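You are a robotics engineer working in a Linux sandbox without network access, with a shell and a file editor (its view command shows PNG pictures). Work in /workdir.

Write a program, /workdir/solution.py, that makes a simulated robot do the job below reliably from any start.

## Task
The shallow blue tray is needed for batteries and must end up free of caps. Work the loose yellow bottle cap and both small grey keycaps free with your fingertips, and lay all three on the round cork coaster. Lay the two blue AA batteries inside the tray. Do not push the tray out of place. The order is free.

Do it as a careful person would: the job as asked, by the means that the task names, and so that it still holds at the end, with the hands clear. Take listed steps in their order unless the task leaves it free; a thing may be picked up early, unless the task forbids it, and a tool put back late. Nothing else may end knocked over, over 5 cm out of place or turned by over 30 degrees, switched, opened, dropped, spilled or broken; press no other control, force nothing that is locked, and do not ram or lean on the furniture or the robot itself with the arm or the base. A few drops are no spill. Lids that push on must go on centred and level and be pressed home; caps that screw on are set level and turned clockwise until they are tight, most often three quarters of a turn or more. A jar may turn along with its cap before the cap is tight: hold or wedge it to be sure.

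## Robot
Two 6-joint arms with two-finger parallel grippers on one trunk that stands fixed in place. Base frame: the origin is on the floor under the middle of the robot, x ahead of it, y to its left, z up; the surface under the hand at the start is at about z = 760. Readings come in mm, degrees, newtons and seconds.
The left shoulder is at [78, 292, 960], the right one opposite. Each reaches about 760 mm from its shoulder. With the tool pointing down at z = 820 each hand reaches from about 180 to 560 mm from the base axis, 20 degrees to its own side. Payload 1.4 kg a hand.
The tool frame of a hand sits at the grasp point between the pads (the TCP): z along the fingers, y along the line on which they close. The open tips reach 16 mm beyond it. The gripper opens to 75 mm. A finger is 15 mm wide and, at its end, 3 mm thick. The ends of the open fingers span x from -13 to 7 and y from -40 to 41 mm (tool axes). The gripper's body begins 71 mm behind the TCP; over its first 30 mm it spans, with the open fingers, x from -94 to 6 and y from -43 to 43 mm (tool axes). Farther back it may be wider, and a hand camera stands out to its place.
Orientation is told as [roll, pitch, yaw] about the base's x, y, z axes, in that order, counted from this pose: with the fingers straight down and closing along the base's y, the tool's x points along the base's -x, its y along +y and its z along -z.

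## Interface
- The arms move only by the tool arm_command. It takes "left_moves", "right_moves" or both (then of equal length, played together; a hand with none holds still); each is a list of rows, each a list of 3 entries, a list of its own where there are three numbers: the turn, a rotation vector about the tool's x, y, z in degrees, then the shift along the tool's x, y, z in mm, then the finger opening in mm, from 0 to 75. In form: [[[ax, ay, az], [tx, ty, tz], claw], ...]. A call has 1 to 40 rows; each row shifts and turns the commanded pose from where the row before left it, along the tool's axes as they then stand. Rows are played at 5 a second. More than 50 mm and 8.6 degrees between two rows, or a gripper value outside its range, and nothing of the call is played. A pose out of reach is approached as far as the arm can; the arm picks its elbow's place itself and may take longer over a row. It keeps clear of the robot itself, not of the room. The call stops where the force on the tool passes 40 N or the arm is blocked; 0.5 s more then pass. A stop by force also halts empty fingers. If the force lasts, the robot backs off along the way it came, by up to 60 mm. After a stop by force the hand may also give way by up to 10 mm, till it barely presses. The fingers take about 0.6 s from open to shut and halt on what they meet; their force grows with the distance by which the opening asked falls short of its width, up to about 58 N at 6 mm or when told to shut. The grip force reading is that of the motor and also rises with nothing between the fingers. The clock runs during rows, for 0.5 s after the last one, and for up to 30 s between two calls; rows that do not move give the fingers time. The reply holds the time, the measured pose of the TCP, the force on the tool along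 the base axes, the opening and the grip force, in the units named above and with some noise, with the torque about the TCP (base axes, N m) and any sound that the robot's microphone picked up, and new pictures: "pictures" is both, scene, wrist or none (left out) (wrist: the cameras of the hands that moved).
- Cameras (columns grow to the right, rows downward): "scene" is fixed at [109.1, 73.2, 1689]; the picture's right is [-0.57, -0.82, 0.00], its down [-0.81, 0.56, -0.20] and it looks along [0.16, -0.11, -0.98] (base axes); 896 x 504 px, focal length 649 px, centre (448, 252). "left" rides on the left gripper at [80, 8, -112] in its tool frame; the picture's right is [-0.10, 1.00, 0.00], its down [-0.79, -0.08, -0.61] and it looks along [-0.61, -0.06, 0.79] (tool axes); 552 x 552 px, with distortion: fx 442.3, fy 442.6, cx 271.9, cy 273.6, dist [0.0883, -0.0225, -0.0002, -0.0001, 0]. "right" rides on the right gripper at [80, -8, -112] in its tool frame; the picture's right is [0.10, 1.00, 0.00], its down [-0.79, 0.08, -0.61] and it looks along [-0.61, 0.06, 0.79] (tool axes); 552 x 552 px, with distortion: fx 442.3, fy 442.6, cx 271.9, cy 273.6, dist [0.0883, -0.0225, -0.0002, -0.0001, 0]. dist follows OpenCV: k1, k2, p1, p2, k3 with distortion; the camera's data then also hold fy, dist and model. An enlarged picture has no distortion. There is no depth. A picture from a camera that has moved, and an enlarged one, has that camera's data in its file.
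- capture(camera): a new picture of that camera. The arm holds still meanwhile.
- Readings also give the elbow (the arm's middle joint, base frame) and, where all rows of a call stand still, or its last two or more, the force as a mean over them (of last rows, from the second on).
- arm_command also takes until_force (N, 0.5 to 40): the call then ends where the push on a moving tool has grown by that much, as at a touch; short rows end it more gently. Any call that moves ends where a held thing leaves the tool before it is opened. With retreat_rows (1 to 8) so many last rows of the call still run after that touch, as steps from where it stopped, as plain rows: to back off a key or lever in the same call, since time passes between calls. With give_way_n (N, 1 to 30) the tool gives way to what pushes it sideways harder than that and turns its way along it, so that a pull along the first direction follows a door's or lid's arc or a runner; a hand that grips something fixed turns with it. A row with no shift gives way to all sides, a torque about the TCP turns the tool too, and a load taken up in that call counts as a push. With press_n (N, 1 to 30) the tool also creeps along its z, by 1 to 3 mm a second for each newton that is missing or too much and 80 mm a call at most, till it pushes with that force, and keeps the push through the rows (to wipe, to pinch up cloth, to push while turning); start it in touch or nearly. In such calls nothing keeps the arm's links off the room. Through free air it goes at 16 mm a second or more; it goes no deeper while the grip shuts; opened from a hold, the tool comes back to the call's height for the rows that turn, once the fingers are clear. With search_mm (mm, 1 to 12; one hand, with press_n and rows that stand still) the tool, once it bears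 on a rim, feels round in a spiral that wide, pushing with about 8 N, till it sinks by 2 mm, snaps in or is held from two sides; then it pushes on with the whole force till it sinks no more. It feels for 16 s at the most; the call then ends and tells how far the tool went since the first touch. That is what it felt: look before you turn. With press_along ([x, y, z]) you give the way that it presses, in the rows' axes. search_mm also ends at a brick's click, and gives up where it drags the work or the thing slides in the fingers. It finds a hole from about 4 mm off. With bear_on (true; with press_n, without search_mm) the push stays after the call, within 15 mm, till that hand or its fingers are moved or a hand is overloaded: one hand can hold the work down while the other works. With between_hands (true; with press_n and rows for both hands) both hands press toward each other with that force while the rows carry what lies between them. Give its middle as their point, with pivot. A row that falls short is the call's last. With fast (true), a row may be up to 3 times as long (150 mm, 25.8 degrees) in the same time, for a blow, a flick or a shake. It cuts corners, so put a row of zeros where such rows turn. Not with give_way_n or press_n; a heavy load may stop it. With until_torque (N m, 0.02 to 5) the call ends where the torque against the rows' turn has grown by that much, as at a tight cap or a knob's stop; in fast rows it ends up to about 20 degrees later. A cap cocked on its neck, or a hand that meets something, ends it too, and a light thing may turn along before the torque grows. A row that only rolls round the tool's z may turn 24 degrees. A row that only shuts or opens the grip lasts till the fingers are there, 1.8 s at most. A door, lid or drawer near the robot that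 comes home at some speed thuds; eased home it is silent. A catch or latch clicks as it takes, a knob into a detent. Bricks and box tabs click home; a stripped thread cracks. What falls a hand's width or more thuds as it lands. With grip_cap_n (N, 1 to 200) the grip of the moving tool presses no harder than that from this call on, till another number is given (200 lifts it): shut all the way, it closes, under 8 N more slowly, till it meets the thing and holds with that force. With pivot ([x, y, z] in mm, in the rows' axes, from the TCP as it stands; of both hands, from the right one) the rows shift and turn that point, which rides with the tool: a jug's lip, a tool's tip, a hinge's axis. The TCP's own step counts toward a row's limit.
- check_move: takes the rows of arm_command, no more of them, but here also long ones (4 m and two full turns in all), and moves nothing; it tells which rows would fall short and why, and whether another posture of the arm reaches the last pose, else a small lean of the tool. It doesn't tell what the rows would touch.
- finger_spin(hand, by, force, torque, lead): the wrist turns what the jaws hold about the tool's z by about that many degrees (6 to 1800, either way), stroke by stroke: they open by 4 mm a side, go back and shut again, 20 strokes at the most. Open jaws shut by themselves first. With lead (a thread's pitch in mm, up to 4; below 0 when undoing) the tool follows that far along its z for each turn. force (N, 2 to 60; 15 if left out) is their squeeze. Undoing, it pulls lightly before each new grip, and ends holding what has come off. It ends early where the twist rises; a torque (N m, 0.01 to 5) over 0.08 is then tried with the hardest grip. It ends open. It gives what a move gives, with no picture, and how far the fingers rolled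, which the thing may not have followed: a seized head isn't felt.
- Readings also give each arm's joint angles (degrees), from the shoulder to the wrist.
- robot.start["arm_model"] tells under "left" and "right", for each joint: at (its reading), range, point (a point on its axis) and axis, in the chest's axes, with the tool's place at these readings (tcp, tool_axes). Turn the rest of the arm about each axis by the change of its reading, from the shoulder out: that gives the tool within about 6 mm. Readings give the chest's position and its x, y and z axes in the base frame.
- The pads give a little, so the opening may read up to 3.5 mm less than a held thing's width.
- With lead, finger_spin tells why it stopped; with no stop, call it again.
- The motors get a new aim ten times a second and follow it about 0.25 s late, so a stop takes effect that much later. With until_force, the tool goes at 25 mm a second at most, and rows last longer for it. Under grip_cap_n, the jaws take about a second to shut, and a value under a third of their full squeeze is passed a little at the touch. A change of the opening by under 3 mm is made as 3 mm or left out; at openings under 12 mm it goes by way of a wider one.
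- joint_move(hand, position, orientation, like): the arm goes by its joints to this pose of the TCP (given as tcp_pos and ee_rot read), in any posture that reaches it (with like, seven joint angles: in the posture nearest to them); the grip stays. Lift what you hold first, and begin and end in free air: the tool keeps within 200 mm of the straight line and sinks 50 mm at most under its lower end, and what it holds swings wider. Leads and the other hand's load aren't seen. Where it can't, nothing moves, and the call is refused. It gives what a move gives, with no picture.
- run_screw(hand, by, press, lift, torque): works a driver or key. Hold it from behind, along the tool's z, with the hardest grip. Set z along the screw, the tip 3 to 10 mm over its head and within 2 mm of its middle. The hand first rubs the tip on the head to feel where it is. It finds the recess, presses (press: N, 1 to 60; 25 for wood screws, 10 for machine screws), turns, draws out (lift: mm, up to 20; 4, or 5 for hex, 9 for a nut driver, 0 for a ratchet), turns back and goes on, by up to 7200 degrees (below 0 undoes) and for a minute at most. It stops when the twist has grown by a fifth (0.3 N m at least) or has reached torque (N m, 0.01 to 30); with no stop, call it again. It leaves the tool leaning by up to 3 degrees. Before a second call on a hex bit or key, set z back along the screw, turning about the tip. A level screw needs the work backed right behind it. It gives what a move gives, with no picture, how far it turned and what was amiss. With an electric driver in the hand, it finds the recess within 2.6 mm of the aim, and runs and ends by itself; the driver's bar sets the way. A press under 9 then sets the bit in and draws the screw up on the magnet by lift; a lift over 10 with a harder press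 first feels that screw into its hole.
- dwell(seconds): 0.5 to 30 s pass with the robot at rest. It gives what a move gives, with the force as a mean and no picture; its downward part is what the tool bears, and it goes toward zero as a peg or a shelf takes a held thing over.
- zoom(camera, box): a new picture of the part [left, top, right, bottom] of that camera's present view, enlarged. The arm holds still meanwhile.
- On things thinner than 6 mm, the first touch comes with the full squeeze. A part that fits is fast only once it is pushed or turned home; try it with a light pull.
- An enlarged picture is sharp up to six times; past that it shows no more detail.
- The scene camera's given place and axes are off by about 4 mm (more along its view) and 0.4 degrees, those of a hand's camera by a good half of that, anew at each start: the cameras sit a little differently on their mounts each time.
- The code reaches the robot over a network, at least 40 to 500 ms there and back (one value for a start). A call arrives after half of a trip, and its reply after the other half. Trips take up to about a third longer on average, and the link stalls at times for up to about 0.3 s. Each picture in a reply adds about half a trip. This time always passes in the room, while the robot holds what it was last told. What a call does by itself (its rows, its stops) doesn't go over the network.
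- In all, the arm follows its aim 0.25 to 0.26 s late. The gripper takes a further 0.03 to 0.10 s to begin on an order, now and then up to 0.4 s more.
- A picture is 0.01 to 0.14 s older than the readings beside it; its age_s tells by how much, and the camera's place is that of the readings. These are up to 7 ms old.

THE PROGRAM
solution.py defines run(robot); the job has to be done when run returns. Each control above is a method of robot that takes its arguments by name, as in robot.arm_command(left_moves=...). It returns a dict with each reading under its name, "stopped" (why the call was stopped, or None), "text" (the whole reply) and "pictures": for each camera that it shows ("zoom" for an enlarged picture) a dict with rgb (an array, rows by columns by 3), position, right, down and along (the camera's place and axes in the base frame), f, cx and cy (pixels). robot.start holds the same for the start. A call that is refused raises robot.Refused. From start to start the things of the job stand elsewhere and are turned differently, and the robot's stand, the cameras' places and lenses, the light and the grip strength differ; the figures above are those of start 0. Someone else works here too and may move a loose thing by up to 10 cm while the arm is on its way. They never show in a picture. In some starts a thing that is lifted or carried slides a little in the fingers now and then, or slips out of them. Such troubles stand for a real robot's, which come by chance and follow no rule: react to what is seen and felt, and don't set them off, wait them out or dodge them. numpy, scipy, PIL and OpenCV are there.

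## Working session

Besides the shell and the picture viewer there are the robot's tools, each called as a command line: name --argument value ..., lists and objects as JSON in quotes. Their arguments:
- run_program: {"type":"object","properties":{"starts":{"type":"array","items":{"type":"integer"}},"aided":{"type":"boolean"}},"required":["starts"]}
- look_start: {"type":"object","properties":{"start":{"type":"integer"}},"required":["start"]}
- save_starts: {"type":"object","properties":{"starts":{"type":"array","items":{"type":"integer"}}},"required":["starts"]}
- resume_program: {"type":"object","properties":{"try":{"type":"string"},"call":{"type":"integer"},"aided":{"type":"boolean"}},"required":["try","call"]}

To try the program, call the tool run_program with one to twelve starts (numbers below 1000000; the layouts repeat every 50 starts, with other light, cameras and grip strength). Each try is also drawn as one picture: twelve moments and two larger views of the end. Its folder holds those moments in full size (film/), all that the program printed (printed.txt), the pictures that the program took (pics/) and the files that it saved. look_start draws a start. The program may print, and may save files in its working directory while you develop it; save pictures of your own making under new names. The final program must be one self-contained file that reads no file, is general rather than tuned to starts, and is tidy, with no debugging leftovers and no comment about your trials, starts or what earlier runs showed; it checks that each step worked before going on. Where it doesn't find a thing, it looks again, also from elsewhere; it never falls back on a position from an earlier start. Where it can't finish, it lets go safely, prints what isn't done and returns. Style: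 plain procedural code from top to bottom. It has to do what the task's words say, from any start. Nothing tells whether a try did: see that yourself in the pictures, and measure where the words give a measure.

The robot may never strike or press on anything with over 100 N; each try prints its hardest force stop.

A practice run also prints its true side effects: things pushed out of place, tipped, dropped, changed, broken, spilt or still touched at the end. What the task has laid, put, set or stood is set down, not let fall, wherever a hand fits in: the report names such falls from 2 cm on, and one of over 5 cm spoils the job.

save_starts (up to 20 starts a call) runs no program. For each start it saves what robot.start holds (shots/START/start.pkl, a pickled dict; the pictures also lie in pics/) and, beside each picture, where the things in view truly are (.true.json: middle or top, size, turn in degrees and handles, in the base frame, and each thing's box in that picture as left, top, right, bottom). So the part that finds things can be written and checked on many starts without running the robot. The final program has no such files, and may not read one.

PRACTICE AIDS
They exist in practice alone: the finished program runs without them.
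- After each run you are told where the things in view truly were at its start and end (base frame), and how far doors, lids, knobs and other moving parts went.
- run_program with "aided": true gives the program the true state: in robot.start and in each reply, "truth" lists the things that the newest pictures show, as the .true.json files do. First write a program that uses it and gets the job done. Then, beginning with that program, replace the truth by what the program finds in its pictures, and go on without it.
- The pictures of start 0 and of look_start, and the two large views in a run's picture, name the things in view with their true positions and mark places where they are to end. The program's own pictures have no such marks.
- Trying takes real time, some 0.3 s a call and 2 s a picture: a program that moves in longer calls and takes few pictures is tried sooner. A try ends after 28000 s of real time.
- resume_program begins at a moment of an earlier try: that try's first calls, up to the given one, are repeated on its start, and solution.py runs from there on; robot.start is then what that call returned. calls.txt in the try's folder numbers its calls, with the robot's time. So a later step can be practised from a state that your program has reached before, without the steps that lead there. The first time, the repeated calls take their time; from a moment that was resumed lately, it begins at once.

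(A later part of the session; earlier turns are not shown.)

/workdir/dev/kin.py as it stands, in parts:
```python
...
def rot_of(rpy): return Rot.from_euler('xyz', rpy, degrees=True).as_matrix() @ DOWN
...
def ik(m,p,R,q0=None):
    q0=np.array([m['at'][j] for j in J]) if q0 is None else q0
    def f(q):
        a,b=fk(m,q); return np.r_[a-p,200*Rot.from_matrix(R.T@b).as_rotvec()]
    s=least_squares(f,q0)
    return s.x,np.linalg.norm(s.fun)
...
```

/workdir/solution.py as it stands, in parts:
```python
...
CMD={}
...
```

run_program --starts '[0,3]' --aided true

```text
start 0: the program ran to its end; ended at 92 s after 71 calls; force stops 0; side effects: none; picture: runs/005_start0/film.png
truly, at the start (base frame, mm): lid middle [450.0, -25.0, 770.0], turned 180.0 degrees; coaster middle [374.0, 208.0, 763.0], turned 2.0 degrees; spare w keycap middle [465.0, 28.0, 768.0], turned 180.0 degrees; spare a keycap middle [435.0, 28.0, 768.0], turned 180.0 degrees; alkaline battery middle [410.0, -224.0, 767.0], turned 129.0 degrees; battery tray top [450.0, 0.0, 763.0], turned 180.0 degrees; alkaline battery middle [286.0, -127.0, 767.0], turned -43.0 degrees; battery tray middle [450.0, 0.0, 767.0], turned 180.0 degrees; mobile phone middle [615.0, 37.0, 764.0], turned -156.0 degrees; orange memory stick middle [572.0, -73.0, 764.0], turned -76.0 degrees; teal memory stick middle [564.0, -110.0, 764.0], turned -108.0 degrees; remote dim key middle [582.0, -238.0, 771.0], slid to -0.0 (shut 0.0, open 2.0); light strip remote middle [590.0, -205.0, 765.0], turned 180.0 degrees; remote colour key middle [595.0, -207.0, 771.0], slid to -0.0 (shut 0.0, open 2.0); remote power key middle [607.0, -177.0, 771.0], slid to -0.0 (shut 0.0, open 2.0); microfibre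 cloth middle [693.0, 345.0, 763.0], its own corners [[799.0, 480.0, 763.0], [561.0, 451.0, 763.0], [586.0, 210.0, 764.0], [829.0, 238.0, 764.0]], 100% lying open
truly, at the end (base frame, mm): lid middle [450.0, -25.0, 770.0], turned 180.0 degrees; coaster middle [374.0, 208.0, 763.0], turned 2.0 degrees; spare w keycap middle [465.0, 28.0, 768.0], turned 180.0 degrees; spare a keycap middle [435.0, 28.0, 768.0], turned 180.0 degrees; alkaline battery middle [410.0, -224.0, 767.0], turned 129.0 degrees; battery tray top [450.0, 0.0, 763.0], turned 180.0 degrees; alkaline battery middle [286.0, -127.0, 767.0], turned -43.0 degrees; battery tray middle [450.0, 0.0, 767.0], turned 180.0 degrees; orange memory stick middle [572.0, -73.0, 764.0], turned -76.0 degrees; teal memory stick middle [564.0, -110.0, 764.0], turned -108.0 degrees; mobile phone middle [615.0, 37.0, 764.0], turned -156.0 degrees; remote power key middle [607.0, -177.0, 771.0], slid to -0.0 (shut 0.0, open 2.0); light strip remote middle [590.0, -205.0, 765.0], turned 180.0 degrees; remote colour key middle [595.0, -207.0, 771.0], slid to -0.0 (shut 0.0, open 2.0); remote dim key middle [582.0, -238.0, 771.0], slid to -0.0 (shut 0.0, open 2.0); sponge middle [750.0, 5.0, 776.0]
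truly, parts that move: remote dim key slides from 0 (shut) to 2 (open) mm: -0 at the start, -0 to -0 on the way, -0 at the end; remote colour key slides from 0 (shut) to 2 (open) mm: -0 at the start, -0 to -0 on the way, -0 at the end; remote power key slides from 0 (shut) to 2 (open) mm: -0 at the start, -0 to -0 on the way, -0 at the end
.0 0.2 t 67.8 None
r right cmd [434.9  -8.7 842.4] [3.312748346644611, -29.498256619433853, 49.52926880361335] err [-1.3 -2.5  2.4] [3.3, -29.3, 49.0] F [-0.5, -0.9, 0.1] w 75.0 0.0 t 71.2 None
r right cmd [430.2 -12.1 848.2] [1.913370352777413, -28.571424974605023, 23.775369733019186] err [-1.4 -1.6 -7.6] [1.8, -27.6, 24.1] F [-0.3, -0.3, -1.8] w 75.0 0.0 t 73.0 None
r right cmd [ 4.518e+02 -4.000e-01  8.487e+02] [-3.9407876329267557, -24.93472043170754, 22.82545619319194] err [ 0.  -1.3  3.2] [-3.6, -25.3, 23.0] F [-4.5, -4.5, -0.4] w 75.0 0.1 t 74.1 None
r right cmd [440.3  -3.7 835.8] [3.673205056421992, -24.942919059998665, 48.61646112637794] err [-1.8  0.1 -5.4] [3.8, -24.2, 48.2] F [3.9, 2.4, -0.7] w 75.0 0.2 t 75.8 None
r right cmd [432.2 -12.3 867. ] [4.961411901186279, -28.054276285549385, 15.412048033626164] err [ 0.3 -0.2 -5.4] [4.7, -27.4, 15.9] F [3.5, 2.6, -1.2] w 75.0 0.0 t 77.8 None
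r right cmd [ 4.426e+02 -1.000e-01  8.501e+02] [1.9789357068308133, -28.970614301462646, 22.574310085685653] err [-1.3 -2.5  1.7] [2.3, -28.7, 22.1] F [-2.9, -2.6, 2.4] w 75.0 0.1 t 78.9 None
r right cmd [441.   -6.5 845.2] [0.865183268255314, -23.28252317112846, 43.58841661874223] err [-0.5  0.9  2.8] [0.8, -23.8, 43.5] F [-2.7, -3.1, -0.2] w 75.0 0.1 t 80.5 None
r right cmd [439.4 -10.6 856.7] [-3.9026533599330326, -28.374067647300826, 17.028389336647866] err [ 1.3  0.4 -5.2] [-3.7, -28.0, 17.0] F [3.5, 1.7, -0.6] w 75.0 0.0 t 82.2 None
r right cmd [452.8  -2.1 875.5] [4.716899756197547, -23.802686920610142, 47.46803689036832] err [-1.2  1.2  1.6] [4.5, -24.0, 47.4] F [-4.7, -3.7, -0.7] w 75.0 0.1 t 84.2 None
r right cmd [444.7 -13.6 832.3] [1.89630155447081, -25.99714855410503, 4.625028510032325] err [ 0.2  0.6 -0.1] [2.0, -25.8, 4.6] F [2.3, 0.8, 0.7] w 75.0 0.1 t 86.3 None
r right cmd [453.1  -4.2 833.2] [0.06064922529373007, -23.719317659224327, 17.70038656833117] err [0.3 0.6 3.1] [0.1, -24.2, 17.3] F [-4.4, -4.3, 0.4] w 75.0 0.1 t 87.8 None
r right cmd [455.4 -16.3 865.3] [4.649677439797358, -26.78691020889186, 17.714055339761746] err [-1.8  0.4 -6.6] [4.2, -25.9, 17.8] F [4.9, 2.4, -1.0] w 75.0 0.0 t 88.9 None
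r right cmd [455.2  -8.3 878.6] [-3.121752574345317, -26.86006579189934, 13.913992707728307] err [1.6 1.2 5.5] [-2.3, -27.8, 13.8] F [-1.2, -0.7, 0.5] w 75.0 0.0 t 90.2 None
r right cmd [439.3  -8.1 876.8] [1.2526148441510676, -24.45101732237668, 31.29150732794505] err [-1.5 -0.1 -7.6] [1.0, -23.3, 31.2] F [3.2, 2.0, -1.0] w 75.0 0.2 t 91.8 None

start 3: the program ran to its end; ended at 88 s after 71 calls; force stops 0; side effects: none; picture: runs/005_start3/film.png
truly, at the start (base frame, mm): lid middle [400.0, -25.0, 770.0], turned 180.0 degrees; coaster middle [408.0, 232.0, 763.0], turned -146.0 degrees; spare w keycap middle [415.0, 28.0, 768.0], turned 180.0 degrees; spare a keycap middle [385.0, 28.0, 768.0], turned 180.0 degrees; alkaline battery middle [316.0, -108.0, 767.0], turned 41.0 degrees; battery tray top [400.0, 0.0, 763.0], turned 180.0 degrees; alkaline battery middle [242.0, -232.0, 767.0], turned 168.0 degrees; battery tray middle [400.0, 0.0, 767.0], turned 180.0 degrees; teal memory stick middle [514.0, -110.0, 764.0], turned -108.0 degrees; remote dim key middle [532.0, -238.0, 771.0], slid to -0.0 (shut 0.0, open 2.0); remote colour key middle [545.0, -207.0, 771.0], slid to -0.0 (shut 0.0, open 2.0); light strip remote middle [540.0, -205.0, 765.0], turned 180.0 degrees; orange memory stick middle [522.0, -73.0, 764.0], turned -76.0 degrees; remote power key middle [557.0, -176.0, 771.0], slid to -0.0 (shut 0.0, open 2.0); mobile phone middle [565.0, 37.0, 764.0], turned -156.0 degrees; wireless charging pad middle [672.0, -150.0, 764.0], turned 180.0 degrees
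truly, at the end (base frame, mm): lid middle [400.0, -25.0, 770.0], turned 180.0 degrees; coaster middle [408.0, 232.0, 763.0], turned -146.0 degrees; spare w keycap middle [415.0, 28.0, 768.0], turned 180.0 degrees; spare a keycap middle [385.0, 28.0, 768.0], turned 180.0 degrees; alkaline battery middle [316.0, -108.0, 767.0], turned 41.0 degrees; battery tray top [400.0, 0.0, 763.0], turned 180.0 degrees; alkaline battery middle [242.0, -232.0, 767.0], turned 168.0 degrees; battery tray middle [400.0, 0.0, 767.0], turned 180.0 degrees; orange memory stick middle [522.0, -73.0, 764.0], turned -76.0 degrees; teal memory stick middle [514.0, -110.0, 764.0], turned -108.0 degrees; mobile phone middle [565.0, 37.0, 764.0], turned -156.0 degrees; remote power key middle [557.0, -176.0, 771.0], slid to -0.0 (shut 0.0, open 2.0); light strip remote middle [540.0, -205.0, 765.0], turned 180.0 degrees; remote colour key middle [545.0, -207.0, 771.0], slid to -0.0 (shut 0.0, open 2.0); remote dim key middle [532.0, -238.0, 771.0], slid to -0.0 (shut 0.0, open 2.0); sponge middle [700.0, 5.0, 776.0]
truly, parts that move: remote dim key slides from 0 (shut) to 2 (open) mm: -0 at the start, -0 to -0 on the way, -0 at the end; remote colour key slides from 0 (shut) to 2 (open) mm: -0 at the start, -0 to -0 on the way, -0 at the end; remote power key slides from 0 (shut) to 2 (open) mm: -0 at the start, -0 to -0 on the way, -0 at the end
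9 0.1 t 64.7 None
r right cmd [384.9  -8.7 842.4] [3.312748346644611, -29.498256619433853, 49.52926880361335] err [-1.4 -4.6  0.8] [3.2, -29.1, 49.0] F [-3.4, -4.8, -0.4] w 74.9 0.1 t 67.9 None
r right cmd [380.2 -12.1 848.2] [1.913370352777413, -28.571424974605023, 23.775369733019186] err [-1.6 -1.7 -5.5] [1.6, -27.9, 24.1] F [4.2, 2.1, -0.7] w 74.9 0.0 t 69.6 None
r right cmd [ 4.018e+02 -4.000e-01  8.487e+02] [-3.9407876329267557, -24.93472043170754, 22.82545619319194] err [-1.2 -0.3  1.7] [-3.6, -25.1, 23.0] F [-3.4, -4.8, -1.4] w 74.9 0.1 t 70.7 None
r right cmd [390.3  -3.7 835.8] [3.673205056421992, -24.942919059998665, 48.61646112637794] err [-2.   1.1 -3.8] [3.9, -24.3, 48.2] F [5.7, 5.3, -0.9] w 74.9 0.1 t 72.4 None
r right cmd [382.2 -12.3 867. ] [4.961411901186279, -28.054276285549385, 15.412048033626164] err [ 1.1  0.5 -3.8] [5.1, -27.5, 15.7] F [3.1, 2.2, -2.4] w 74.9 0.0 t 74.3 None
r right cmd [ 3.926e+02 -1.000e-01  8.501e+02] [1.9789357068308133, -28.970614301462646, 22.574310085685653] err [-1.8 -2.   1.4] [2.5, -28.7, 22.0] F [-4.4, -4.2, -1.0] w 74.9 0.0 t 75.4 None
r right cmd [391.   -6.5 845.2] [0.865183268255314, -23.28252317112846, 43.58841661874223] err [-1.2 -0.1  2.2] [0.9, -23.6, 43.2] F [-4.4, -2.7, -1.0] w 74.9 0.1 t 76.9 None
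r right cmd [389.4 -10.6 856.7] [-3.9026533599330326, -28.374067647300826, 17.028389336647866] err [ 0.1 -0.8 -5.2] [-3.9, -27.8, 17.3] F [1.1, 0.6, -1.9] w 74.9 0.0 t 78.6 None
r right cmd [402.8  -2.1 875.5] [4.716899756197547, -23.802686920610142, 47.46803689036832] err [-1.1  0.9  1.7] [4.6, -24.2, 47.4] F [-0.7, 0.2, 0.1] w 74.9 0.0 t 80.5 None
r right cmd [394.7 -13.6 832.3] [1.89630155447081, -25.99714855410503, 4.625028510032325] err [0.3 1.5 4.5] [2.5, -26.2, 4.5] F [1.1, 0.4, 2.8] w 74.9 0.1 t 82.8 None
r right cmd [403.1  -4.2 833.2] [0.06064922529373007, -23.719317659224327, 17.70038656833117] err [-2.3  0.8  2.2] [0.5, -24.3, 17.4] F [-3.8, -3.0, 0.1] w 74.9 0.0 t 84.0 None
r right cmd [405.4 -16.3 865.3] [4.649677439797358, -26.78691020889186, 17.714055339761746] err [-0.9  0.9 -4.1] [4.4, -26.3, 17.6] F [3.3, 3.2, -0.7] w 74.9 0.1 t 85.2 None
r right cmd [405.2  -8.3 878.6] [-3.121752574345317, -26.86006579189934, 13.913992707728307] err [-1.2 -0.3  2. ] [-2.6, -27.3, 13.9] F [-3.1, -5.0, -1.1] w 74.9 0.1 t 86.5 None
r right cmd [389.3  -8.1 876.8] [1.2526148441510676, -24.45101732237668, 31.29150732794505] err [-1.   0.5 -4.7] [1.0, -23.5, 31.2] F [3.0, 4.2, 0.0] w 74.9 0.1 t 88.0 None
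```

```bash
cd /workdir; cat > dev/a2.py <<'E'
import sys; sys.path.insert(0,'dev')
from kin import *
np.set_printoptions(suppress=True,linewidth=200,precision=2)
L=pickle.load(open(sys.argv[1]+'/log.pkl','rb'))
s=L[0][4]
for tag,h,p,rpy,r in L:
    if p is None or tag in('park',) or (tag=='r' and h=='right'): continue
    m=s['arm_model'][h]
    q=np.array(r[h+'_joint angles'])[J]
    qc,e=ik(m,p,rot_of(rpy),q)
    qm,e=ik(m,np.array(r[h+'_tcp_pos']),rot_of(r[h+'_ee_rot']),q)
    print(f'{tag:5s}',(np.array(r[h+'_tcp_pos'])-p),'dq',(qm-qc),'q',q[1:4],'F',r[h+'_contact_force'])
E
python3 dev/a2.py runs/005_start0
```

```text
a     [-1.9  2.7  3.3] dq [-0.2  -0.89  0.71  0.22 -0.24  0.18] q [38.  76.7 41.5] F [-8.0, 5.9, -0.7]
z-3   [-0.7  1.4  4.2] dq [-0.17 -0.72  0.27  0.28 -0.22  0.27] q [38.3 76.7 41. ] F [-0.1, -0.5, 1.7]
z-3   [ 0.9 -0.2  7.1] dq [-0.12 -0.8  -0.14  0.27 -0.14  0.25] q [38.4 76.7 40.4] F [-0.9, 1.2, 1.7]
z-3   [ 1.9 -1.   7.1] dq [-0.14 -0.63 -0.41  0.23 -0.22  0.21] q [38.7 76.9 39.8] F [-0.6, 0.3, 1.9]
z-3   [ 2.1 -0.1  7.6] dq [-0.25 -0.67 -0.48  0.43 -0.25  0.22] q [38.8 77.3 39.4] F [2.7, -2.4, 2.2]
z-3   [ 1.1 -0.5  7.5] dq [-0.11 -0.79 -0.27  0.36 -0.18  0.17] q [38.9 77.8 38.7] F [0.5, 0.5, 1.9]
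z-3   [ 1.1 -0.5  7.8] dq [-0.11 -0.82 -0.29  0.41 -0.18  0.17] q [39.  78.2 38.2] F [0.9, 0.2, 0.9]
z-3   [ 1.2 -0.8  7.5] dq [-0.09 -0.75 -0.33  0.39 -0.17  0.19] q [39.2 78.7 37.5] F [-0.1, 0.9, 1.9]
z-3   [ 1.3 -1.   7.5] dq [-0.07 -0.8  -0.22  0.24 -0.13  0.19] q [39.5 79.  36.9] F [0.2, 0.3, 1.9]
z+3   [ 1.2 -0.8  4.7] dq [-0.09 -0.58  0.04 -0.15 -0.17  0.19] q [39.4 79.  37. ] F [-0.6, 1.1, 1.3]
z+3   [0.  0.  1.5] dq [-0.08 -0.44  0.47 -0.4  -0.16  0.24] q [39.4 79.  37.4] F [-1.5, 2.2, -0.3]
z+3   [-1.1  0.8 -1.3] dq [-0.09 -0.22  0.66 -0.41 -0.23  0.2 ] q [39.4 78.9 37.9] F [-2.4, 2.0, -0.9]
z+3   [-1.3  1.3 -3.1] dq [-0.1  -0.12  0.88 -0.6  -0.17  0.2 ] q [39.4 78.5 38.4] F [-2.2, 2.7, -1.9]
z+3   [-1.6  1.6 -4.4] dq [-0.09  0.05  0.84 -0.52 -0.13  0.24] q [39.4 78.1 39. ] F [1.9, -2.0, -1.6]
z+3   [-1.5  1.5 -5.4] dq [-0.11  0.21  0.79 -0.53 -0.21  0.14] q [39.4 77.6 39.6] F [-1.2, 0.9, -1.4]
z+3   [-1.9  1.8 -6.5] dq [-0.1   0.35  0.76 -0.42 -0.17  0.19] q [39.4 77.2 40.3] F [-1.9, 1.9, -1.8]
z+3   [-1.9  1.9 -7.7] dq [-0.12  0.47  0.81 -0.5  -0.2   0.18] q [39.4 76.7 40.9] F [-5.8, 4.4, -1.7]
y+2   [-0.8  0.2 -6.2] dq [-0.02  0.68  0.16 -0.24 -0.1   0.25] q [39.3 76.6 40.9] F [8.3, -6.8, 0.7]
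y+2   [-0.2 -0.8 -6.6] dq [ 0.05  1.07 -0.43  0.08 -0.05  0.23] q [39.3 76.6 40.9] F [3.3, -3.5, -0.6]
y+2   [-1.7 -0.9 -6.3] dq [ 0.2   0.91 -0.24  0.19  0.04  0.29] q [38.9 77.2 40.8] F [5.1, -4.7, 0.3]
y+2   [-2.3 -1.5 -6.2] dq [ 0.33  0.9  -0.26  0.24  0.15  0.32] q [38.6 77.7 40.7] F [6.0, -5.0, -0.1]
y+2   [-2.3 -1.4 -5.3] dq [ 0.32  0.84 -0.36  0.4   0.15  0.31] q [38.3 78.  40.7] F [3.3, -3.8, 0.0]
y-2   [-2.4  0.4 -5.4] dq [0.15 0.56 0.13 0.18 0.08 0.16] q [38.3 78.  40.7] F [2.3, -1.4, -1.1]
y-2   [-2.9  1.7 -5.5] dq [ 0.06  0.27  0.63 -0.06  0.   -0.02] q [38.3 78.  40.7] F [0.3, -0.4, -1.1]
y-2   [-1.6  1.2 -3. ] dq [ 0.02  0.07  0.48 -0.13  0.   -0.11] q [38.3 77.5 40.7] F [-2.7, 2.1, -1.4]
y-2   [-0.7  1.9 -1.3] dq [-0.15 -0.27  0.73 -0.4  -0.13 -0.22] q [38.3 77.1 40.8] F [-6.6, 5.5, -0.7]
y-2   [0.2 1.3 2. ] dq [-0.18 -0.59  0.61 -0.4  -0.22 -0.31] q [38.3 76.4 41.1] F [-0.7, 1.5, -0.5]
up    [0.2 1.3 1.9] dq [-0.18 -0.59  0.62 -0.42 -0.22 -0.31] q [38.4 76.4 41.1] F [-2.3, 2.6, -0.2]
dn40  [ 2.7 -0.9  8. ] dq [-0.14 -0.59 -0.7   0.51 -0.14 -0.24] q [40.1 79.3 36. ] F [0.8, 0.1, 3.1]
dn40  [ 1.8 -0.9  5.9] dq [-0.06 -0.52 -0.39  0.36 -0.07 -0.13] q [42.5 82.7 30.4] F [1.5, -0.4, 3.0]
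hold  [ 1.8 -0.7  5.8] dq [-0.08 -0.54 -0.33  0.32 -0.08 -0.15] q [42.5 82.7 30.4] F [0.4, -0.1, 1.3]
up    [-0.8  2.4 -9.2] dq [-0.18  0.83  0.54 -0.45 -0.13 -0.23] q [39.7 76.6 40.8] F [-0.2, 1.4, -1.8]
dn10  [ 2.4 -0.5  8.4] dq [-0.18 -0.84 -0.34  0.27 -0.22 -0.29] q [39.8 79.8 35.7] F [1.1, -0.6, 1.4]
dn10  [ 2.8 -0.2  7.3] dq [-0.21 -0.74 -0.29  0.25 -0.13 -0.21] q [42.2 83.  30.2] F [2.7, -2.6, 1.3]
hold  [ 1.6 -0.8  6.7] dq [-0.08 -0.74 -0.17  0.23 -0.14 -0.16] q [42.2 83.  30.2] F [-1.2, 0.5, 1.8]
up    [-1.4  2.1 -9. ] dq [-0.11  0.74  0.63 -0.47 -0.14 -0.26] q [39.6 76.6 40.9] F [3.4, -1.4, -1.7]
dn3   [ 1.7 -0.9  8. ] dq [-0.06 -0.77 -0.4   0.39 -0.11 -0.16] q [39.9 79.5 35.9] F [-0.6, 0.3, 1.5]
dn3   [ 1.3 -1.2  7.9] dq [-0.02 -0.83 -0.3   0.46 -0.12 -0.11] q [42.1 82.9 30.4] F [0.0, 0.4, 1.7]
hold  [ 1.1 -1.   6.9] dq [-0.03 -0.73 -0.25  0.41 -0.15 -0.11] q [42.3 82.9 30.4] F [-0.5, 0.8, 1.4]
r     [-1.56  0.45  2.82] dq [ 0.19 -1.03  1.25 -0.73  0.43  0.18] q [43.5 74.4 39.8] F [-4.8, 2.5, 0.3]
r     [-0.33  1.59 -5.  ] dq [-0.21  0.65 -0.04  0.05 -0.33 -0.37] q [34.9 90.1 30.2] F [3.0, -1.8, -1.0]
r     [-1.6   0.08  2.33] dq [ 0.28 -0.85  1.   -0.6   0.59  0.28] q [40.3 80.6 35.1] F [-5.2, 3.5, -0.4]
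r     [-0.11  1.74 -5.34] dq [-0.19  0.59  0.14 -0.13 -0.2  -0.34] q [33.8 86.4 33.5] F [-0.3, -0.6, -1.2]
r     [-0.51  0.68  3.35] dq [-0.2  -0.94  0.89 -0.55 -0.46  0.23] q [38.  76.9 42. ] F [-3.7, 4.6, -1.1]
r     [-2.6   0.31 -7.95] dq [ 0.24  1.05 -0.21  0.43  0.23 -0.08] q [36.  84.4 32.7] F [5.4, -3.5, -1.2]
r     [-0.87 -1.14 -5.09] dq [ 0.27  0.63  0.09 -0.36  0.4   0.47] q [33.9 87.6 32.8] F [1.7, -2.4, -0.6]
r     [-0.98  1.47  2.38] dq [-0.12 -0.61  0.45  0.04 -0.25 -0.31] q [36.5 83.  36.2] F [-3.2, 3.4, -0.8]
r     [-1.41 -0.25  2.77] dq [ 0.19 -0.78  0.78 -0.42  0.23  0.12] q [40.3 75.4 40.5] F [-5.2, 3.2, -0.9]
r     [-1.84 -1.4  -6.16] dq [ 0.2   0.85 -0.13 -0.08 -0.25 -0.3 ] q [36.8 88.8 27.4] F [-0.8, -0.6, -0.9]
r     [-1.2  -0.47 -4.6 ] dq [ 0.2   0.63 -0.08 -0.04  0.27  0.29] q [36.1 92.6 22.3] F [3.6, -3.2, -1.6]
r     [0.09 2.38 1.78] dq [-0.3  -0.55  0.56 -0.14 -0.27 -0.11] q [42.  77.  37.1] F [-4.7, 4.5, -0.1]
r     [-0.63  0.7  -5.35] dq [-0.21  0.82 -0.3   0.34 -0.48  0.3 ] q [34.4 85.8 35.9] F [5.5, -4.4, 0.2]
r     [-3.57 -1.36  2.86] dq [ 0.42 -0.84  0.79 -0.19 -0.06 -0.4 ] q [39.4 84.1 35.5] F [-4.7, 3.8, 0.4]
```

```bash
cd /workdir; python3 -c "
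import cv2,numpy as np,pickle
o=[]
for d in ['runs/005_start0','runs/005_start3']:
    L=pickle.load(open(d+'/log.pkl','rb'))
    P=[(t,h,r['pictures']) for t,h,p,rpy,r in L if r.get('pictures') and t!='start']
    z=[p['zoom']['rgb'] for t,h,p in P if 'zoom' in p][0];print(z.shape)
    w=[p[h]['rgb'] for t,h,p in P if t=='r']
    z=cv2.resize(z,None,fx=552/z.shape[0],fy=552/z.shape[0])[:,:828]
    o.append(np.hstack([z,w[3],w[20]]))
cv2.imwrite('dev/v.png',np.vstack([a[:,:min(b.shape[1] for b in o)] for a in o])[:,:,::-1])"
```

```text
(504, 896, 3)
(504, 896, 3)
```

View /workdir/dev/v.png

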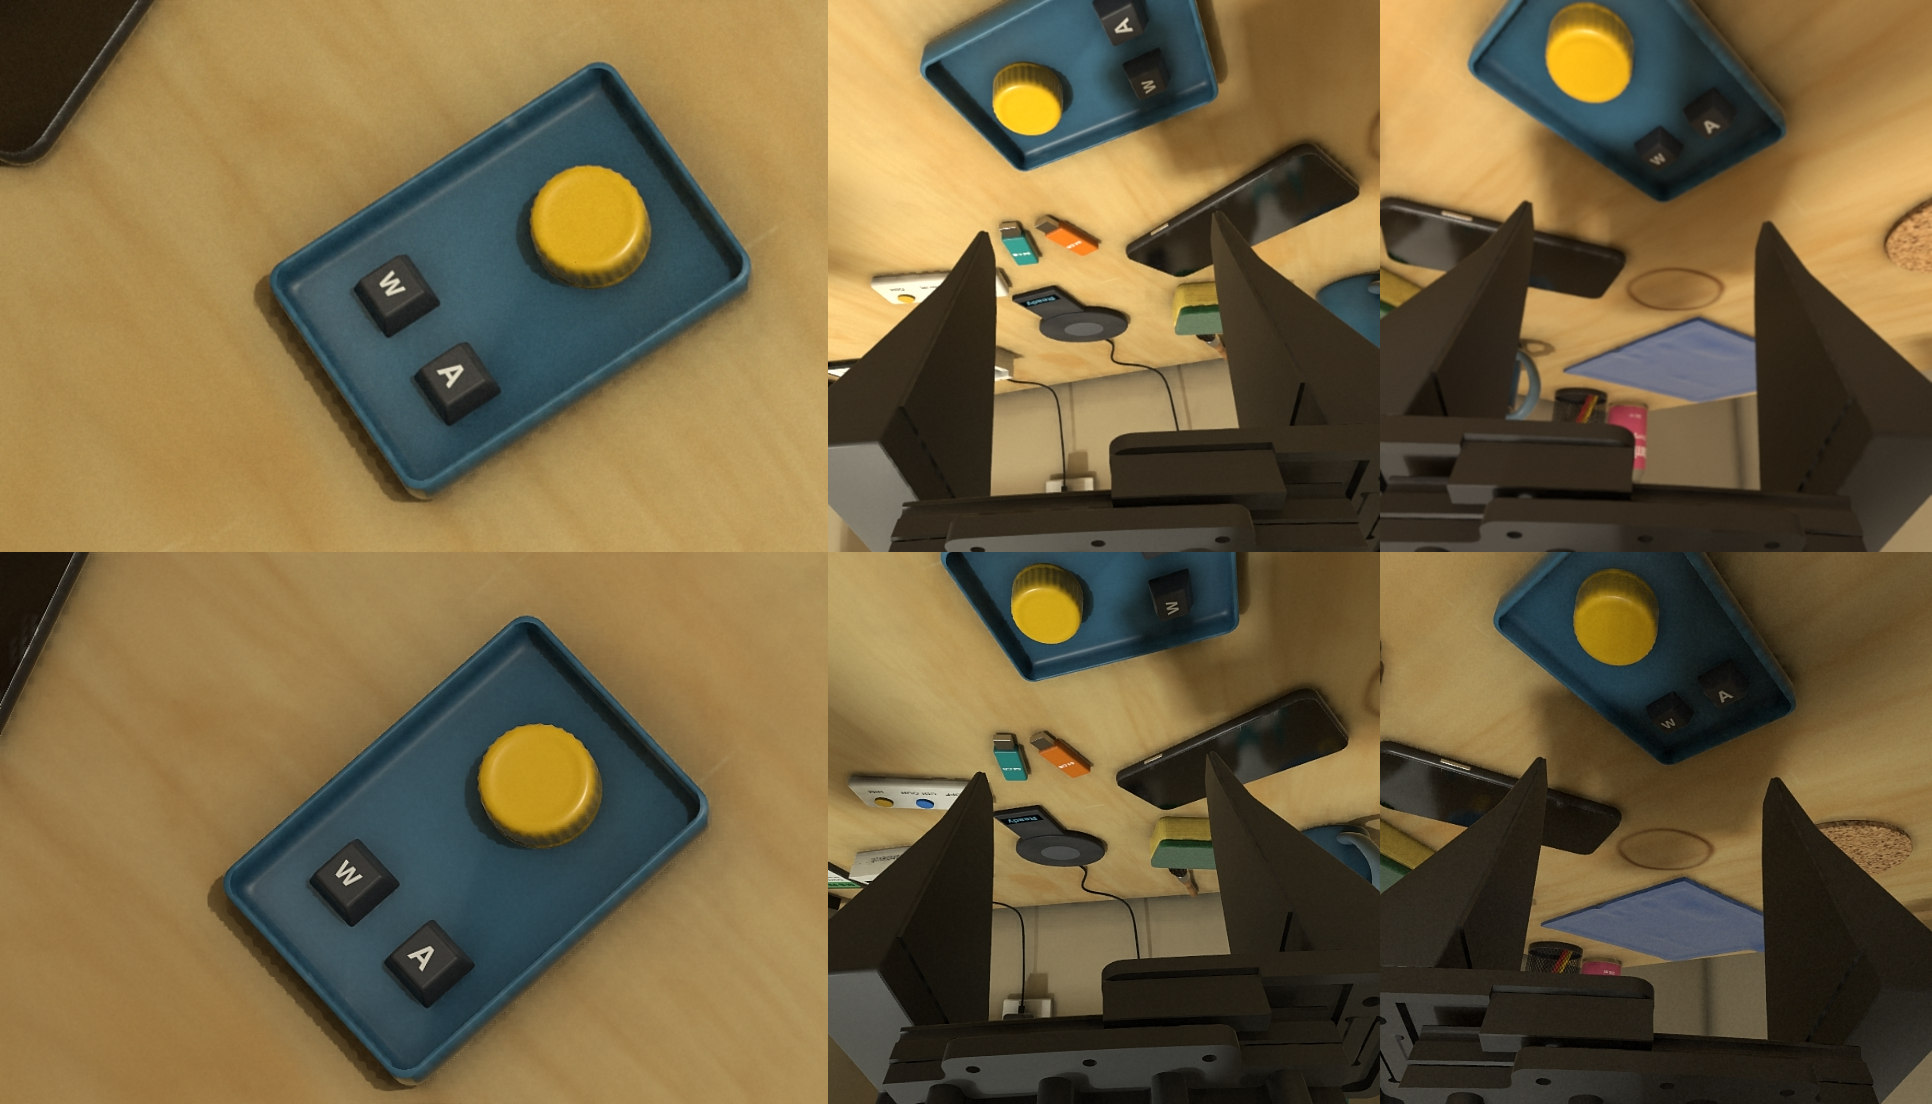

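```bash
cd /workdir; cat > dev/vis0.py <<'E'
import numpy as np, cv2
from scipy.spatial.transform import Rotation as Rot
from scipy.optimize import least_squares
from scipy.ndimage import map_coordinates, gaussian_filter
def axes(c): return np.array([c['right'],c['down'],c['along']],float)
def project(c,P):
    v=(np.atleast_2d(P)-c['position'])@axes(c).T
    x=v[:,:2]/np.maximum(v[:,2:],1)
    k=c.get('dist')
    if k is not None:
        r2=np.minimum((x**2).sum(1,keepdims=True),1.5); x=x*(1+k[0]*r2+k[1]*r2**2)
    return x*[c['f'],c.get('fy',c['f'])]+[c['cx'],c['cy']]
def rays(c,uv):
    x=(np.atleast_2d(uv)-[c['cx'],c['cy']])/[c['f'],c.get('fy',c['f'])]
    k=c.get('dist')
    if k is not None:
        x0=x
        for _ in range(6):
            r2=(x**2).sum(1,keepdims=True); x=x0/(1+k[0]*r2+k[1]*r2**2)
    return np.c_[x,np.ones(len(x))]@axes(c)
def onplane(c,uv,z):
    d=rays(c,uv); return c['position']+d*((z-c['position'][2])/d[:,2:])
def moved(c,e,piv):
    R=Rot.from_rotvec(e[3:],degrees=True).as_matrix()
    return dict(c,position=piv+e[:3]+R@(c['position']-piv),right=R@c['right'],down=R@c['down'],along=R@c['along'])
def rrect(a,b,r,z,n=6):
    o=[]
    for k,(sx,sy) in enumerate([(1,1),(-1,1),(-1,-1),(1,-1)]):
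        t=np.radians(np.linspace(0,90,n)+90*k)
        o.append(np.c_[sx*(a-r)+r*np.cos(t),sy*(b-r)+r*np.sin(t),np.full(n,z)])
    return np.vstack(o)
def outline(c,P,step=4):
    uv=project(c,P); h=cv2.convexHull(uv.astype(np.float32),returnPoints=False)[:,0]
    A=[];B=[];T=[]
    for i,j in zip(h,np.roll(h,-1)):
        n=max(1,int(round(np.linalg.norm(uv[i]-uv[j])/step)))
        if np.linalg.norm(uv[i]-uv[j])<1.5: continue
        for t in (np.arange(n)+.5)/n: A.append(i);B.append(j);T.append(t)
    A=np.array(A);B=np.array(B);T=np.array(T)[:,None]
    X=P[A]*(1-T)+P[B]*T
    d=uv[B]-uv[A]; n=np.c_[d[:,1],-d[:,0]]; n/=np.linalg.norm(n,axis=1,keepdims=True)
    x=project(c,X); n*=np.sign(((x-uv.mean(0))*n).sum(1,keepdims=True))
    return A,B,T,x,n
def edges(rgb,x,n,reach):
    im=gaussian_filter(rgb.astype(np.float32),(.7,.7,0))
    s=np.arange(-reach-4,reach+4.1,.5)
    pts=x[:,None]+n[:,None]*s[None,:,None]
    pr=[map_coordinates(im[...,k],[pts[...,1],pts[...,0]],order=1,cval=np.nan) for k in (0,2)]
    ch=(pr[1]-pr[0])/(pr[1]+pr[0]+12); lin=pr[0]-pr[1]
    out=np.full(len(x),np.nan)
    for i in range(len(x)):
        ok=np.nonzero((ch[i,:-12]>.08)&(ch[i,12:]<-.22))[0]+6
        if not len(ok): continue
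        g=np.gradient(lin[i]); 
        zc=[k for k in ok if ch[i,k]>-.05>=ch[i,k+1]]
        if not zc: continue
        k=zc[-1]; lo,hi=lin[i,k-4],lin[i,k+5]
        fr=np.clip((lin[i,k-4:k+6]-lo)/(hi-lo),0,1)
        out[i]=s[k+5]+.25-.5*fr.sum()
    return out
def tray_model(p,ctr):
    a,b,r,zt,tp=p
    return np.vstack([rrect(a-.7,b-.7,r-.7,zt),rrect(a,b,r,zt-1.2),rrect(a-tp,b-tp,r,760)])+[ctr[0],ctr[1],0]
def fit(c,P,piv,e=None):
    e=np.zeros(6) if e is None else e
    for reach in (45,25,10,4,3):
        A,B,T,x,n=outline(moved(c,e,piv),P)
        d=edges(c['rgb'],x,n,reach); ok=np.isfinite(d)
        y=(x+n*d[:,None])[ok];X=(P[A]*(1-T)+P[B]*T)[ok];nn=n[ok]
        f=lambda e:np.r_[((project(moved(c,e,piv),X)-y)*nn).sum(1),e/[20,20,20,5,5,5]*reach/3]
        s=least_squares(f,e,loss='cauchy',f_scale=reach/5);e=s.x
    return e,s.fun[:-6],(A[ok],B[ok],T[ok],y,nn)
E
cat > dev/a3.py <<'E'
import sys,pickle; sys.path.insert(0,'dev')
from vis0 import *
from kin import J
np.set_printoptions(suppress=True,linewidth=200,precision=1)
for d in sys.argv[1:]:
  L=pickle.load(open(d+'/log.pkl','rb'))
  ctr=[t for t in L[0][4]['truth'] if t['name']=='battery tray' and 'centre' in t][0]['centre']
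  P=tray_model([37.5,55,5,774,0],ctr)
  for tag,h,p,rpy,r in L[1:]:
    if h in (r.get('pictures') or {}):
        c=r['pictures'][h];piv=np.array(r[h+'_tcp_pos'])
        try: e,res,D=fit(c,P,piv)
        except Exception as x: print('fail',x); continue
        print(h,f'{tag:5s}',np.array(r[h+'_joint angles'])[J],'e',e,len(res),'%.2f'%np.median(abs(res)))
E
python3 dev/a3.py runs/005_start0 runs/005_start3
```

```text
left a     [38.5 38.  76.7 41.5 97.6 17.3] e [-6.7  3.3 -4.   4.  -1.4 -2.8] 120 0.12
left z-3   [38.6 39.5 79.  36.9 97.6 17.3] e [-4.8  4.9 -3.9  3.7 -1.1 -3. ] 131 0.13
left z+3   [38.6 39.4 76.7 40.9 97.6 17.2] e [-5.7  4.4 -5.   3.7 -0.9 -3.1] 126 0.14
left y+2   [38.1 38.3 78.  40.7 97.6 16.5] e [-6.5  3.5 -3.7  3.4 -0.6 -3.6] 124 0.12
left y-2   [38.5 38.3 76.4 41.1 97.6 16.8] e [-6.3  3.4 -4.2  4.1 -1.5 -2.8] 120 0.12
left dn40  [38.6 42.5 82.7 30.4 97.7 16.9] e [-3.1  6.9 -3.8  3.3 -0.3 -3.5] 143 0.10
left dn10  [38.5 42.2 83.  30.2 97.6 16.9] e [-3.6  5.4 -3.5  3.3 -0.4 -3.6] 144 0.09
left dn3   [38.7 42.1 82.9 30.4 97.7 16.9] e [-3.2  6.3 -3.8  3.3 -0.3 -3.5] 143 0.10
left r     [ 36.6  43.5  74.4  39.8  84.9 -13.7] e [-3.2  5.7 -2.3  2.7 -1.1 -3.8] 147 0.25
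left r     [39.6 34.9 90.1 30.2 98.6 11.2] e [-4.2  9.3 -2.   2.9  0.  -3.7] 120 0.18
left r     [38.1 40.3 80.6 35.1 87.3 -3.4] e [-3.4  5.  -3.7  3.  -1.1 -3.6] 102 0.16
left r     [38.7 33.8 86.4 33.5 97.9 20.9] e [-5.6  5.2 -4.8  3.4 -0.9 -3.2] 126 0.13
left r     [41.  38.  76.9 42.  99.7 12.9] e [-5.6  4.1 -4.4  3.9 -1.5 -2.6] 116 0.11
left r     [38.1 36.  84.4 32.7 97.7 13.4] e [-5.   5.9 -3.8  3.  -0.2 -3.9] 125 0.11
left r     [37.  33.9 87.6 32.8 87.7  4.3] e [-2.3 10.9 -2.6  1.3  0.4 -5. ] 105 0.10
left r     [ 39.9  36.5  83.   36.2 104.3  27.2] e [-5.6  4.5 -4.4  3.8 -0.9 -2.9] 131 0.12
left r     [37.7 40.3 75.4 40.5 94.2 17.1] e [-6.8  2.3 -4.3  3.9 -1.6 -3. ] 125 0.10
left r     [ 37.3  36.8  88.8  27.4 100.5  24.7] e [-6.2  3.4 -4.2  3.5 -0.5 -3.5] 147 0.14
left r     [36.9 36.1 92.6 22.3 95.7 13.7] e [-4.6  7.8 -3.5  2.6  0.2 -4.4] 115 0.14
left r     [37.8 42.  77.  37.1 97.9 23.9] e [-5.   5.  -4.4  3.6 -1.1 -3. ] 142 0.14
left r     [ 40.3  34.4  85.8  35.9 100.3  14.7] e [-4.9  6.9 -3.4  3.2 -0.4 -3.4] 124 0.10
left r     [ 39.7  39.4  84.1  35.5 100.4  17.3] e [-5.6  5.1 -2.5  3.1 -0.3 -3.8] 134 0.13
right r     [ 35.3  34.   93.8  24.3  80.1 -12.1] e [-3.6  1.6  2.6  0.2 -0.8 -3.5] 103 0.13
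right r     [38.4 33.6 95.  24.1 94.9 12.7] e [-2.7  2.8  2.2  0.9 -1.4 -3. ] 134 0.16
right r     [ 39.5  41.1  78.8  36.6 100.5  15.2] e [-2.   4.3  1.   0.8 -2.3 -3.2] 134 0.11
right r     [ 36.1  40.6  84.7  31.7  81.3 -11.2] e [-3.7  3.5  1.   0.2 -0.8 -3. ] 111 0.14
right r     [37.8 32.2 92.1 28.4 95.5 19.4] e [-1.8  3.8  1.5  0.8 -1.7 -3.1] 128 0.16
right r     [38.6 35.2 89.9 26.6 95.6 14.5] e [-2.9  4.4  2.2  0.8 -1.9 -3.2] 130 0.18
right r     [37.1 38.9 83.3 34.2 86.7 -5.9] e [-2.5  0.6  2.8  1.7 -0.1 -2. ] 115 0.20
right r     [ 40.3  36.7  86.9  31.7 104.2  21.1] e [-1.6  3.7  1.2  1.1 -2.3 -2.9] 133 0.18
right r     [ 35.2  40.7  73.5  43.2  80.6 -11.3] e [-4.8 -1.2  5.1  0.9 -0.1 -2.2] 115 0.09
right r     [ 38.3  39.3  86.6  31.2 102.3  30.8] e [ 0.8  3.5  1.3  1.1 -1.7 -2.8] 139 0.16
right r     [38.1 42.5 79.9 34.8 98.2 19.1] e [-1.   4.9  1.3  0.9 -1.6 -2.8] 144 0.13
right r     [35.6 36.8 84.9 32.4 93.7 16.1] e [-3.3  5.5  1.4  0.4 -1.7 -3.1] 133 0.17
right r     [ 39.   38.   77.   40.4 103.5  22.9] e [-0.1  4.6  1.6  0.8 -1.5 -3. ] 102 0.06
right r     [37.7 36.9 81.4 38.4 91.6  6. ] e [-3.9  4.2  1.5  0.6 -1.4 -2.8] 119 0.12
left a     [42.7 29.6 89.8 36.7 99.1 21. ] e [-6.4 -1.9  4.8  0.  -2.1  3.1] 108 0.07
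left z-3   [42.8 31.3 92.5 32.4 99.2 21. ] e [-6.  -1.2  4.8 -0.  -2.1  3.2] 129 0.11
left z+3   [42.8 31.1 90.3 36.4 99.2 20.9] e [-6.2 -1.1  4.3  0.2 -2.1  3.1] 126 0.11
left y+2   [42.1 29.8 91.3 36.3 99.1 20.2] e [-8.1 -3.2  4.4  0.2 -2.2  2.9] 123 0.12
left y-2   [42.6 29.9 90.  36.6 99.2 20.5] e [-6.7 -1.1  3.8  0.2 -2.1  3.2] 114 0.09
left dn40  [42.6 34.7 95.9 25.6 99.2 20.5] e [-4.6  0.7  5.4 -0.3 -1.3  2.7] 148 0.15
left dn10  [42.8 34.8 95.9 25.4 99.2 20.7] e [-4.1  0.1  5.4 -0.4 -1.4  2.7] 148 0.16
left dn3   [42.8 34.6 96.1 25.6 99.2 20.7] e [-3.8  0.2  5.2 -0.5 -1.4  2.7] 148 0.15
left r     [ 40.5  34.9  89.1  33.4  86.1 -10.1] e [-3.6  1.5  5.6 -0.2 -0.6  2.4] 115 0.14
left r     [ 44.1  27.6 101.4  27.  100.7  15.5] e [-5.3  0.7  5.9 -0.5 -1.1  2.5] 130 0.11
left r     [42.2 32.4 93.7 29.9 88.9  0.3] e [-5.3 -0.4  5.2  0.2 -1.2  2.8] 112 0.05
left r     [ 43.1  26.3  97.8  29.9 100.   25.1] e [-5.6 -0.6  4.2 -0.3 -1.7  3. ] 120 0.12
left r     [ 45.4  30.1  89.9  37.7 101.5  17.1] e [-6.9 -1.9  4.3  0.1 -2.5  3.3] 114 0.12
left r     [42.4 27.5 97.3 28.5 99.9 17.2] e [-8.1 -2.3  5.2 -0.  -2.   3. ] 121 0.10
left r     [41.2 25.8 99.8 28.6 89.3  8. ] e [-6.5 -0.5  4.9  0.1 -1.3  2.8] 102 0.08
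left r     [ 44.2  29.   94.7  32.9 106.2  31.4] e [-5.7 -0.9  4.4 -0.5 -2.   2.8] 122 0.05
left r     [41.7 31.7 89.4 35.2 95.8 20.8] e [-7.1 -2.5  4.4  0.2 -2.1  3. ] 120 0.09
left r     [ 41.6  29.  100.9  24.  102.5  28.6] e [-6.3 -1.5  4.8 -0.5 -1.6  2.6] 141 0.14
left r     [ 41.4  28.6 104.9  18.   98.1  17.6] e [-6.5  0.4  5.8 -0.8 -0.8  2.3] 140 0.09
left r     [41.8 33.6 91.  31.7 99.7 27.8] e [-3.3  0.2  4.6 -0.3 -1.4  2.4] 134 0.07
left r     [ 44.9  27.   97.5  31.9 102.6  19. ] e [-6.3 -0.8  4.5 -0.4 -2.   3. ] 122 0.13
left r     [ 43.7  32.2  96.4  31.4 102.   21.5] e [-6.  -1.8  5.1 -0.4 -1.8  2.4] 136 0.12
right r     [ 39.4  26.1 106.7  18.9  82.3  -8.4] e [-4.1 -4.5  3.2 -2.7 -2.9  0.1] 113 0.14
right r     [ 43.   25.9 106.7  20.4  97.2  16.8] e [-1.3 -6.9  0.7 -1.  -0.8  2. ] 116 0.19
right r     [ 43.9  33.4  91.9  32.3 102.2  19.4] e [-1.4 -3.1  0.2 -1.4 -1.6  1.7] 133 0.15
right r     [40.2 32.4 98.1 25.8 82.9 -7.3] e [-4.  -1.6  1.9 -2.7 -2.8  0.5] 129 0.15
right r     [ 42.2  24.5 103.7  24.8  97.3  23.5] e [-1.8 -4.7 -0.2 -1.4 -1.2  1.9] 127 0.15
right r     [ 43.   27.6 102.   22.5  97.5  18.5] e [-2.2 -5.8 -0.1 -1.3 -1.2  1.7] 129 0.14
right r     [41.2 30.7 96.9 28.9 88.3 -1.8] e [-6.6 -0.3  2.6 -3.2 -3.4  0.3] 119 0.18
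right r     [ 44.9  29.2  98.8  28.6 106.   25.2] e [-1.9 -3.8 -0.7 -1.6 -1.3  1.8] 132 0.15
right r     [39.  31.3 88.9 36.5 82.1 -7.7] e [-1.5 -5.2  1.7 -0.7 -1.5  2.2] 119 0.12
right r     [ 42.6  31.   99.3  27.1 103.8  34.8] e [-1.9 -3.9 -0.7 -1.4 -1.4  1.9] 145 0.17
right r     [42.4 34.1 94.3 29.2 99.5 23. ] e [-2.  -2.8 -0.2 -1.3 -1.5  2.1] 143 0.18
right r     [39.7 28.3 98.1 27.5 95.4 19.8] e [-2.7 -4.2 -0.1 -1.  -1.2  2.2] 130 0.14
right r     [ 43.4  29.8  90.6  36.6 105.4  27. ] e [-1.7 -3.3 -0.6 -1.6 -1.1  1.8] 117 0.13
right r     [42.  28.4 94.4 33.8 93.2  9.9] e [-1.6 -4.9  0.8 -0.7 -0.9  2.5] 118 0.14
```

```bash
cd /workdir; cat > dev/base2.py <<'E'
import numpy as np, pickle, cv2
from scipy.spatial.transform import Rotation as Rot
np.set_printoptions(suppress=True,linewidth=200,precision=2)
DOWN = np.diag([-1.0, 1.0, -1.0])
J=[0,1,3,4,5,6]
LOG=[];CMD={};S={}
def rot_of(rpy): return Rot.from_euler('xyz', rpy, degrees=True).as_matrix() @ DOWN
def pose(r,h): return np.array(r[h+'_tcp_pos'],float), rot_of(r[h+'_ee_rot'])
def fk(h,q):
    m=S['model'][h];R=np.eye(3);t=np.array(S['chest'],float);A=[];O=[]
    for j,a in zip(J,q):
        ax=np.array(m['axis'][j])/np.linalg.norm(m['axis'][j]);p=np.array(m['point'][j])
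        A.append(R@ax);O.append(R@p+t)
        Rj=cv2.Rodrigues(ax*np.radians(a-m['at'][j]))[0]
        t=t+R@(p-Rj@p);R=R@Rj
    p=R@np.array(m['tcp'])+t
    Jm=np.radians(np.vstack([np.cross(A,p-np.array(O)).T,np.array(A).T*200]))
    return p,R@Rot.from_matrix(np.array(m['tool_axes']).T).as_matrix(),Jm
def ik(h,p,R,q):
    q=np.array(q,float)
    for _ in range(40):
        a,b,Jm=fk(h,q);e=np.r_[p-a,200*Rot.from_matrix(R@b.T).as_rotvec()]
        if np.linalg.norm(e)<.01:break
        d=np.linalg.solve(Jm.T@Jm+1e-3*np.eye(6),Jm.T@e);q+=d*min(1,15/abs(d).max())
    return q
def rows(p0,R0,p1,R1,claw,step=40,turn=8):
    rv=Rot.from_matrix(R0.T@R1).as_rotvec(degrees=True)
    n=int(max(1,np.ceil(np.linalg.norm(p1-p0)/step),np.ceil(np.linalg.norm(rv)/turn)))
    out=[];R=R0
    for i in range(n):
        out.append([list(map(float,rv/n)),list(map(float,R.T@(p1-p0)/n)),float(claw)])
        R=R@Rot.from_rotvec(rv/n,degrees=True).as_matrix()
    return out
BAND=np.array([.12,.65,.45,.3,.15,.18])
def go(robot,h,p,R,claw,tag='',step=40,hold=1,comp=True,**kw):
    p=np.array(p,float);r0=S['r']
    qr=ik(h,*pose(r0,h),np.array(r0[h+'_joint angles'])[J]);qs=ik(h,p,R,qr);qc=ik(h,*CMD[h],qr)
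    b=qc-qr;d=qs-qr;s=np.sign(d)
    lead=np.where(abs(d)>.05,s*np.clip(s*b,BAND,2.2*BAND),b-d)
    pc,Rc,_=fk(h,qs+lead*comp)
    rw=rows(*CMD[h],pc,Rc,claw,step)+[[[0,0,0],[0,0,0],float(claw)]]*hold
    r=robot.arm_command(**{h+'_moves':rw},**kw)
    CMD[h]=(pc,Rc);S['r']=r
    q2=ik(h,*pose(r,h),qs)
    short=any('out of reach' in k for k in r)
    print(f'{tag:6s}',h[0],'err',pose(r,h)[0]-p,'d',d,'lag',qs+lead*comp-q2,'F',r[h+'_contact_force'],r['stopped'] or '','SHORT' if short else '')
    if r['stopped'] or short: CMD[h]=pose(r,h)
    LOG.append((tag,h,p,R,dict(r)))
    return r
def keep(tag,h,r):
    LOG.append((tag,h,None,None,dict(r))); return r
def save():
    pickle.dump(LOG,open('log.pkl','wb'))
    print('\n'*1500)
def true(r,name): return [t for t in r['truth'] if t['name']==name and 'centre' in t]
def init(robot):
    s=robot.start;S.update(model=s['arm_model'],chest=s['chest position'],r=s)
    for h in ['left','right']: CMD[h]=pose(s,h)
    keep('start','left',s)
    return s
E
cat > dev/e3.py <<'E'
def run(robot):
    s=init(robot)
    tr=np.array(true(s,'battery tray')[0]['centre'])
    go(robot,'right',[260,-330,960],DOWN,75,'park')
    rng=np.random.default_rng(1)
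    for h,sg in (('left',-1),('right',1)):
        for k in range(12):
            R=rot_of([rng.uniform(-5,5),rng.uniform(-28,-14),sg*rng.uniform(0,70)])
            p=tr+[rng.uniform(-10,10),rng.uniform(-10,10),8]-R[:,2]*rng.uniform(45,130)
            go(robot,h,p,R,75,'r')
            go(robot,h,p,R,75,'r2',pictures='wrist')
        R=rot_of([0,-20,sg*30]);p=tr+[0,0,50]-R[:,2]*20
        go(robot,h,p,R,75,'a');go(robot,h,p,R,75,'a',pictures='wrist')
        for d in ([0,3,0],[0,-3,0],[3,0,0],[-3,0,0],[0,0,3],[0,0,-3],[0,0,-10]):
            go(robot,h,p+d,R,75,'s');go(robot,h,p+d,R,75,'s2',pictures='wrist')
        if h=='left':
            for lean in (0,25):
                R=rot_of([0,-lean,-30]);p=tr+[-20,100,50]
                go(robot,h,p,R,30,'p')
                for z in np.arange(790,762,-3.):
                    p[2]=z;go(robot,h,p,R,30,'t%d'%z)
                p[2]=830;go(robot,h,p,R,30,'p')
            for roll in (0,90):
                R=rot_of([0,-85,0])@Rot.from_euler('z',roll,degrees=True).as_matrix();p=np.array([520,150,980.])
                go(robot,h,[400,200,950],rot_of([0,-40,0]),20,'f')
                r=go(robot,h,p,R,0 if roll else 30,'f',hold=3)
                c=s['pictures']['scene'];v=pose(r,h)[0]-c['position']-[15,0,0];u=c['cx']+c['f']*(v@c['right'])/(v@c['along']);w=c['cy']+c['f']*(v@c['down'])/(v@c['along'])
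                keep('zs',h,robot.zoom(camera='scene',box=[int(u-80),int(max(0,w-45)),int(u+80),int(w+45)]))
            go(robot,h,[400,200,950],rot_of([0,-40,0]),20,'f')
            go(robot,h,[300,300,940],DOWN,75,'park')
    save()
E
cat dev/base2.py dev/e3.py > solution.py
```

```text
(no output)
```

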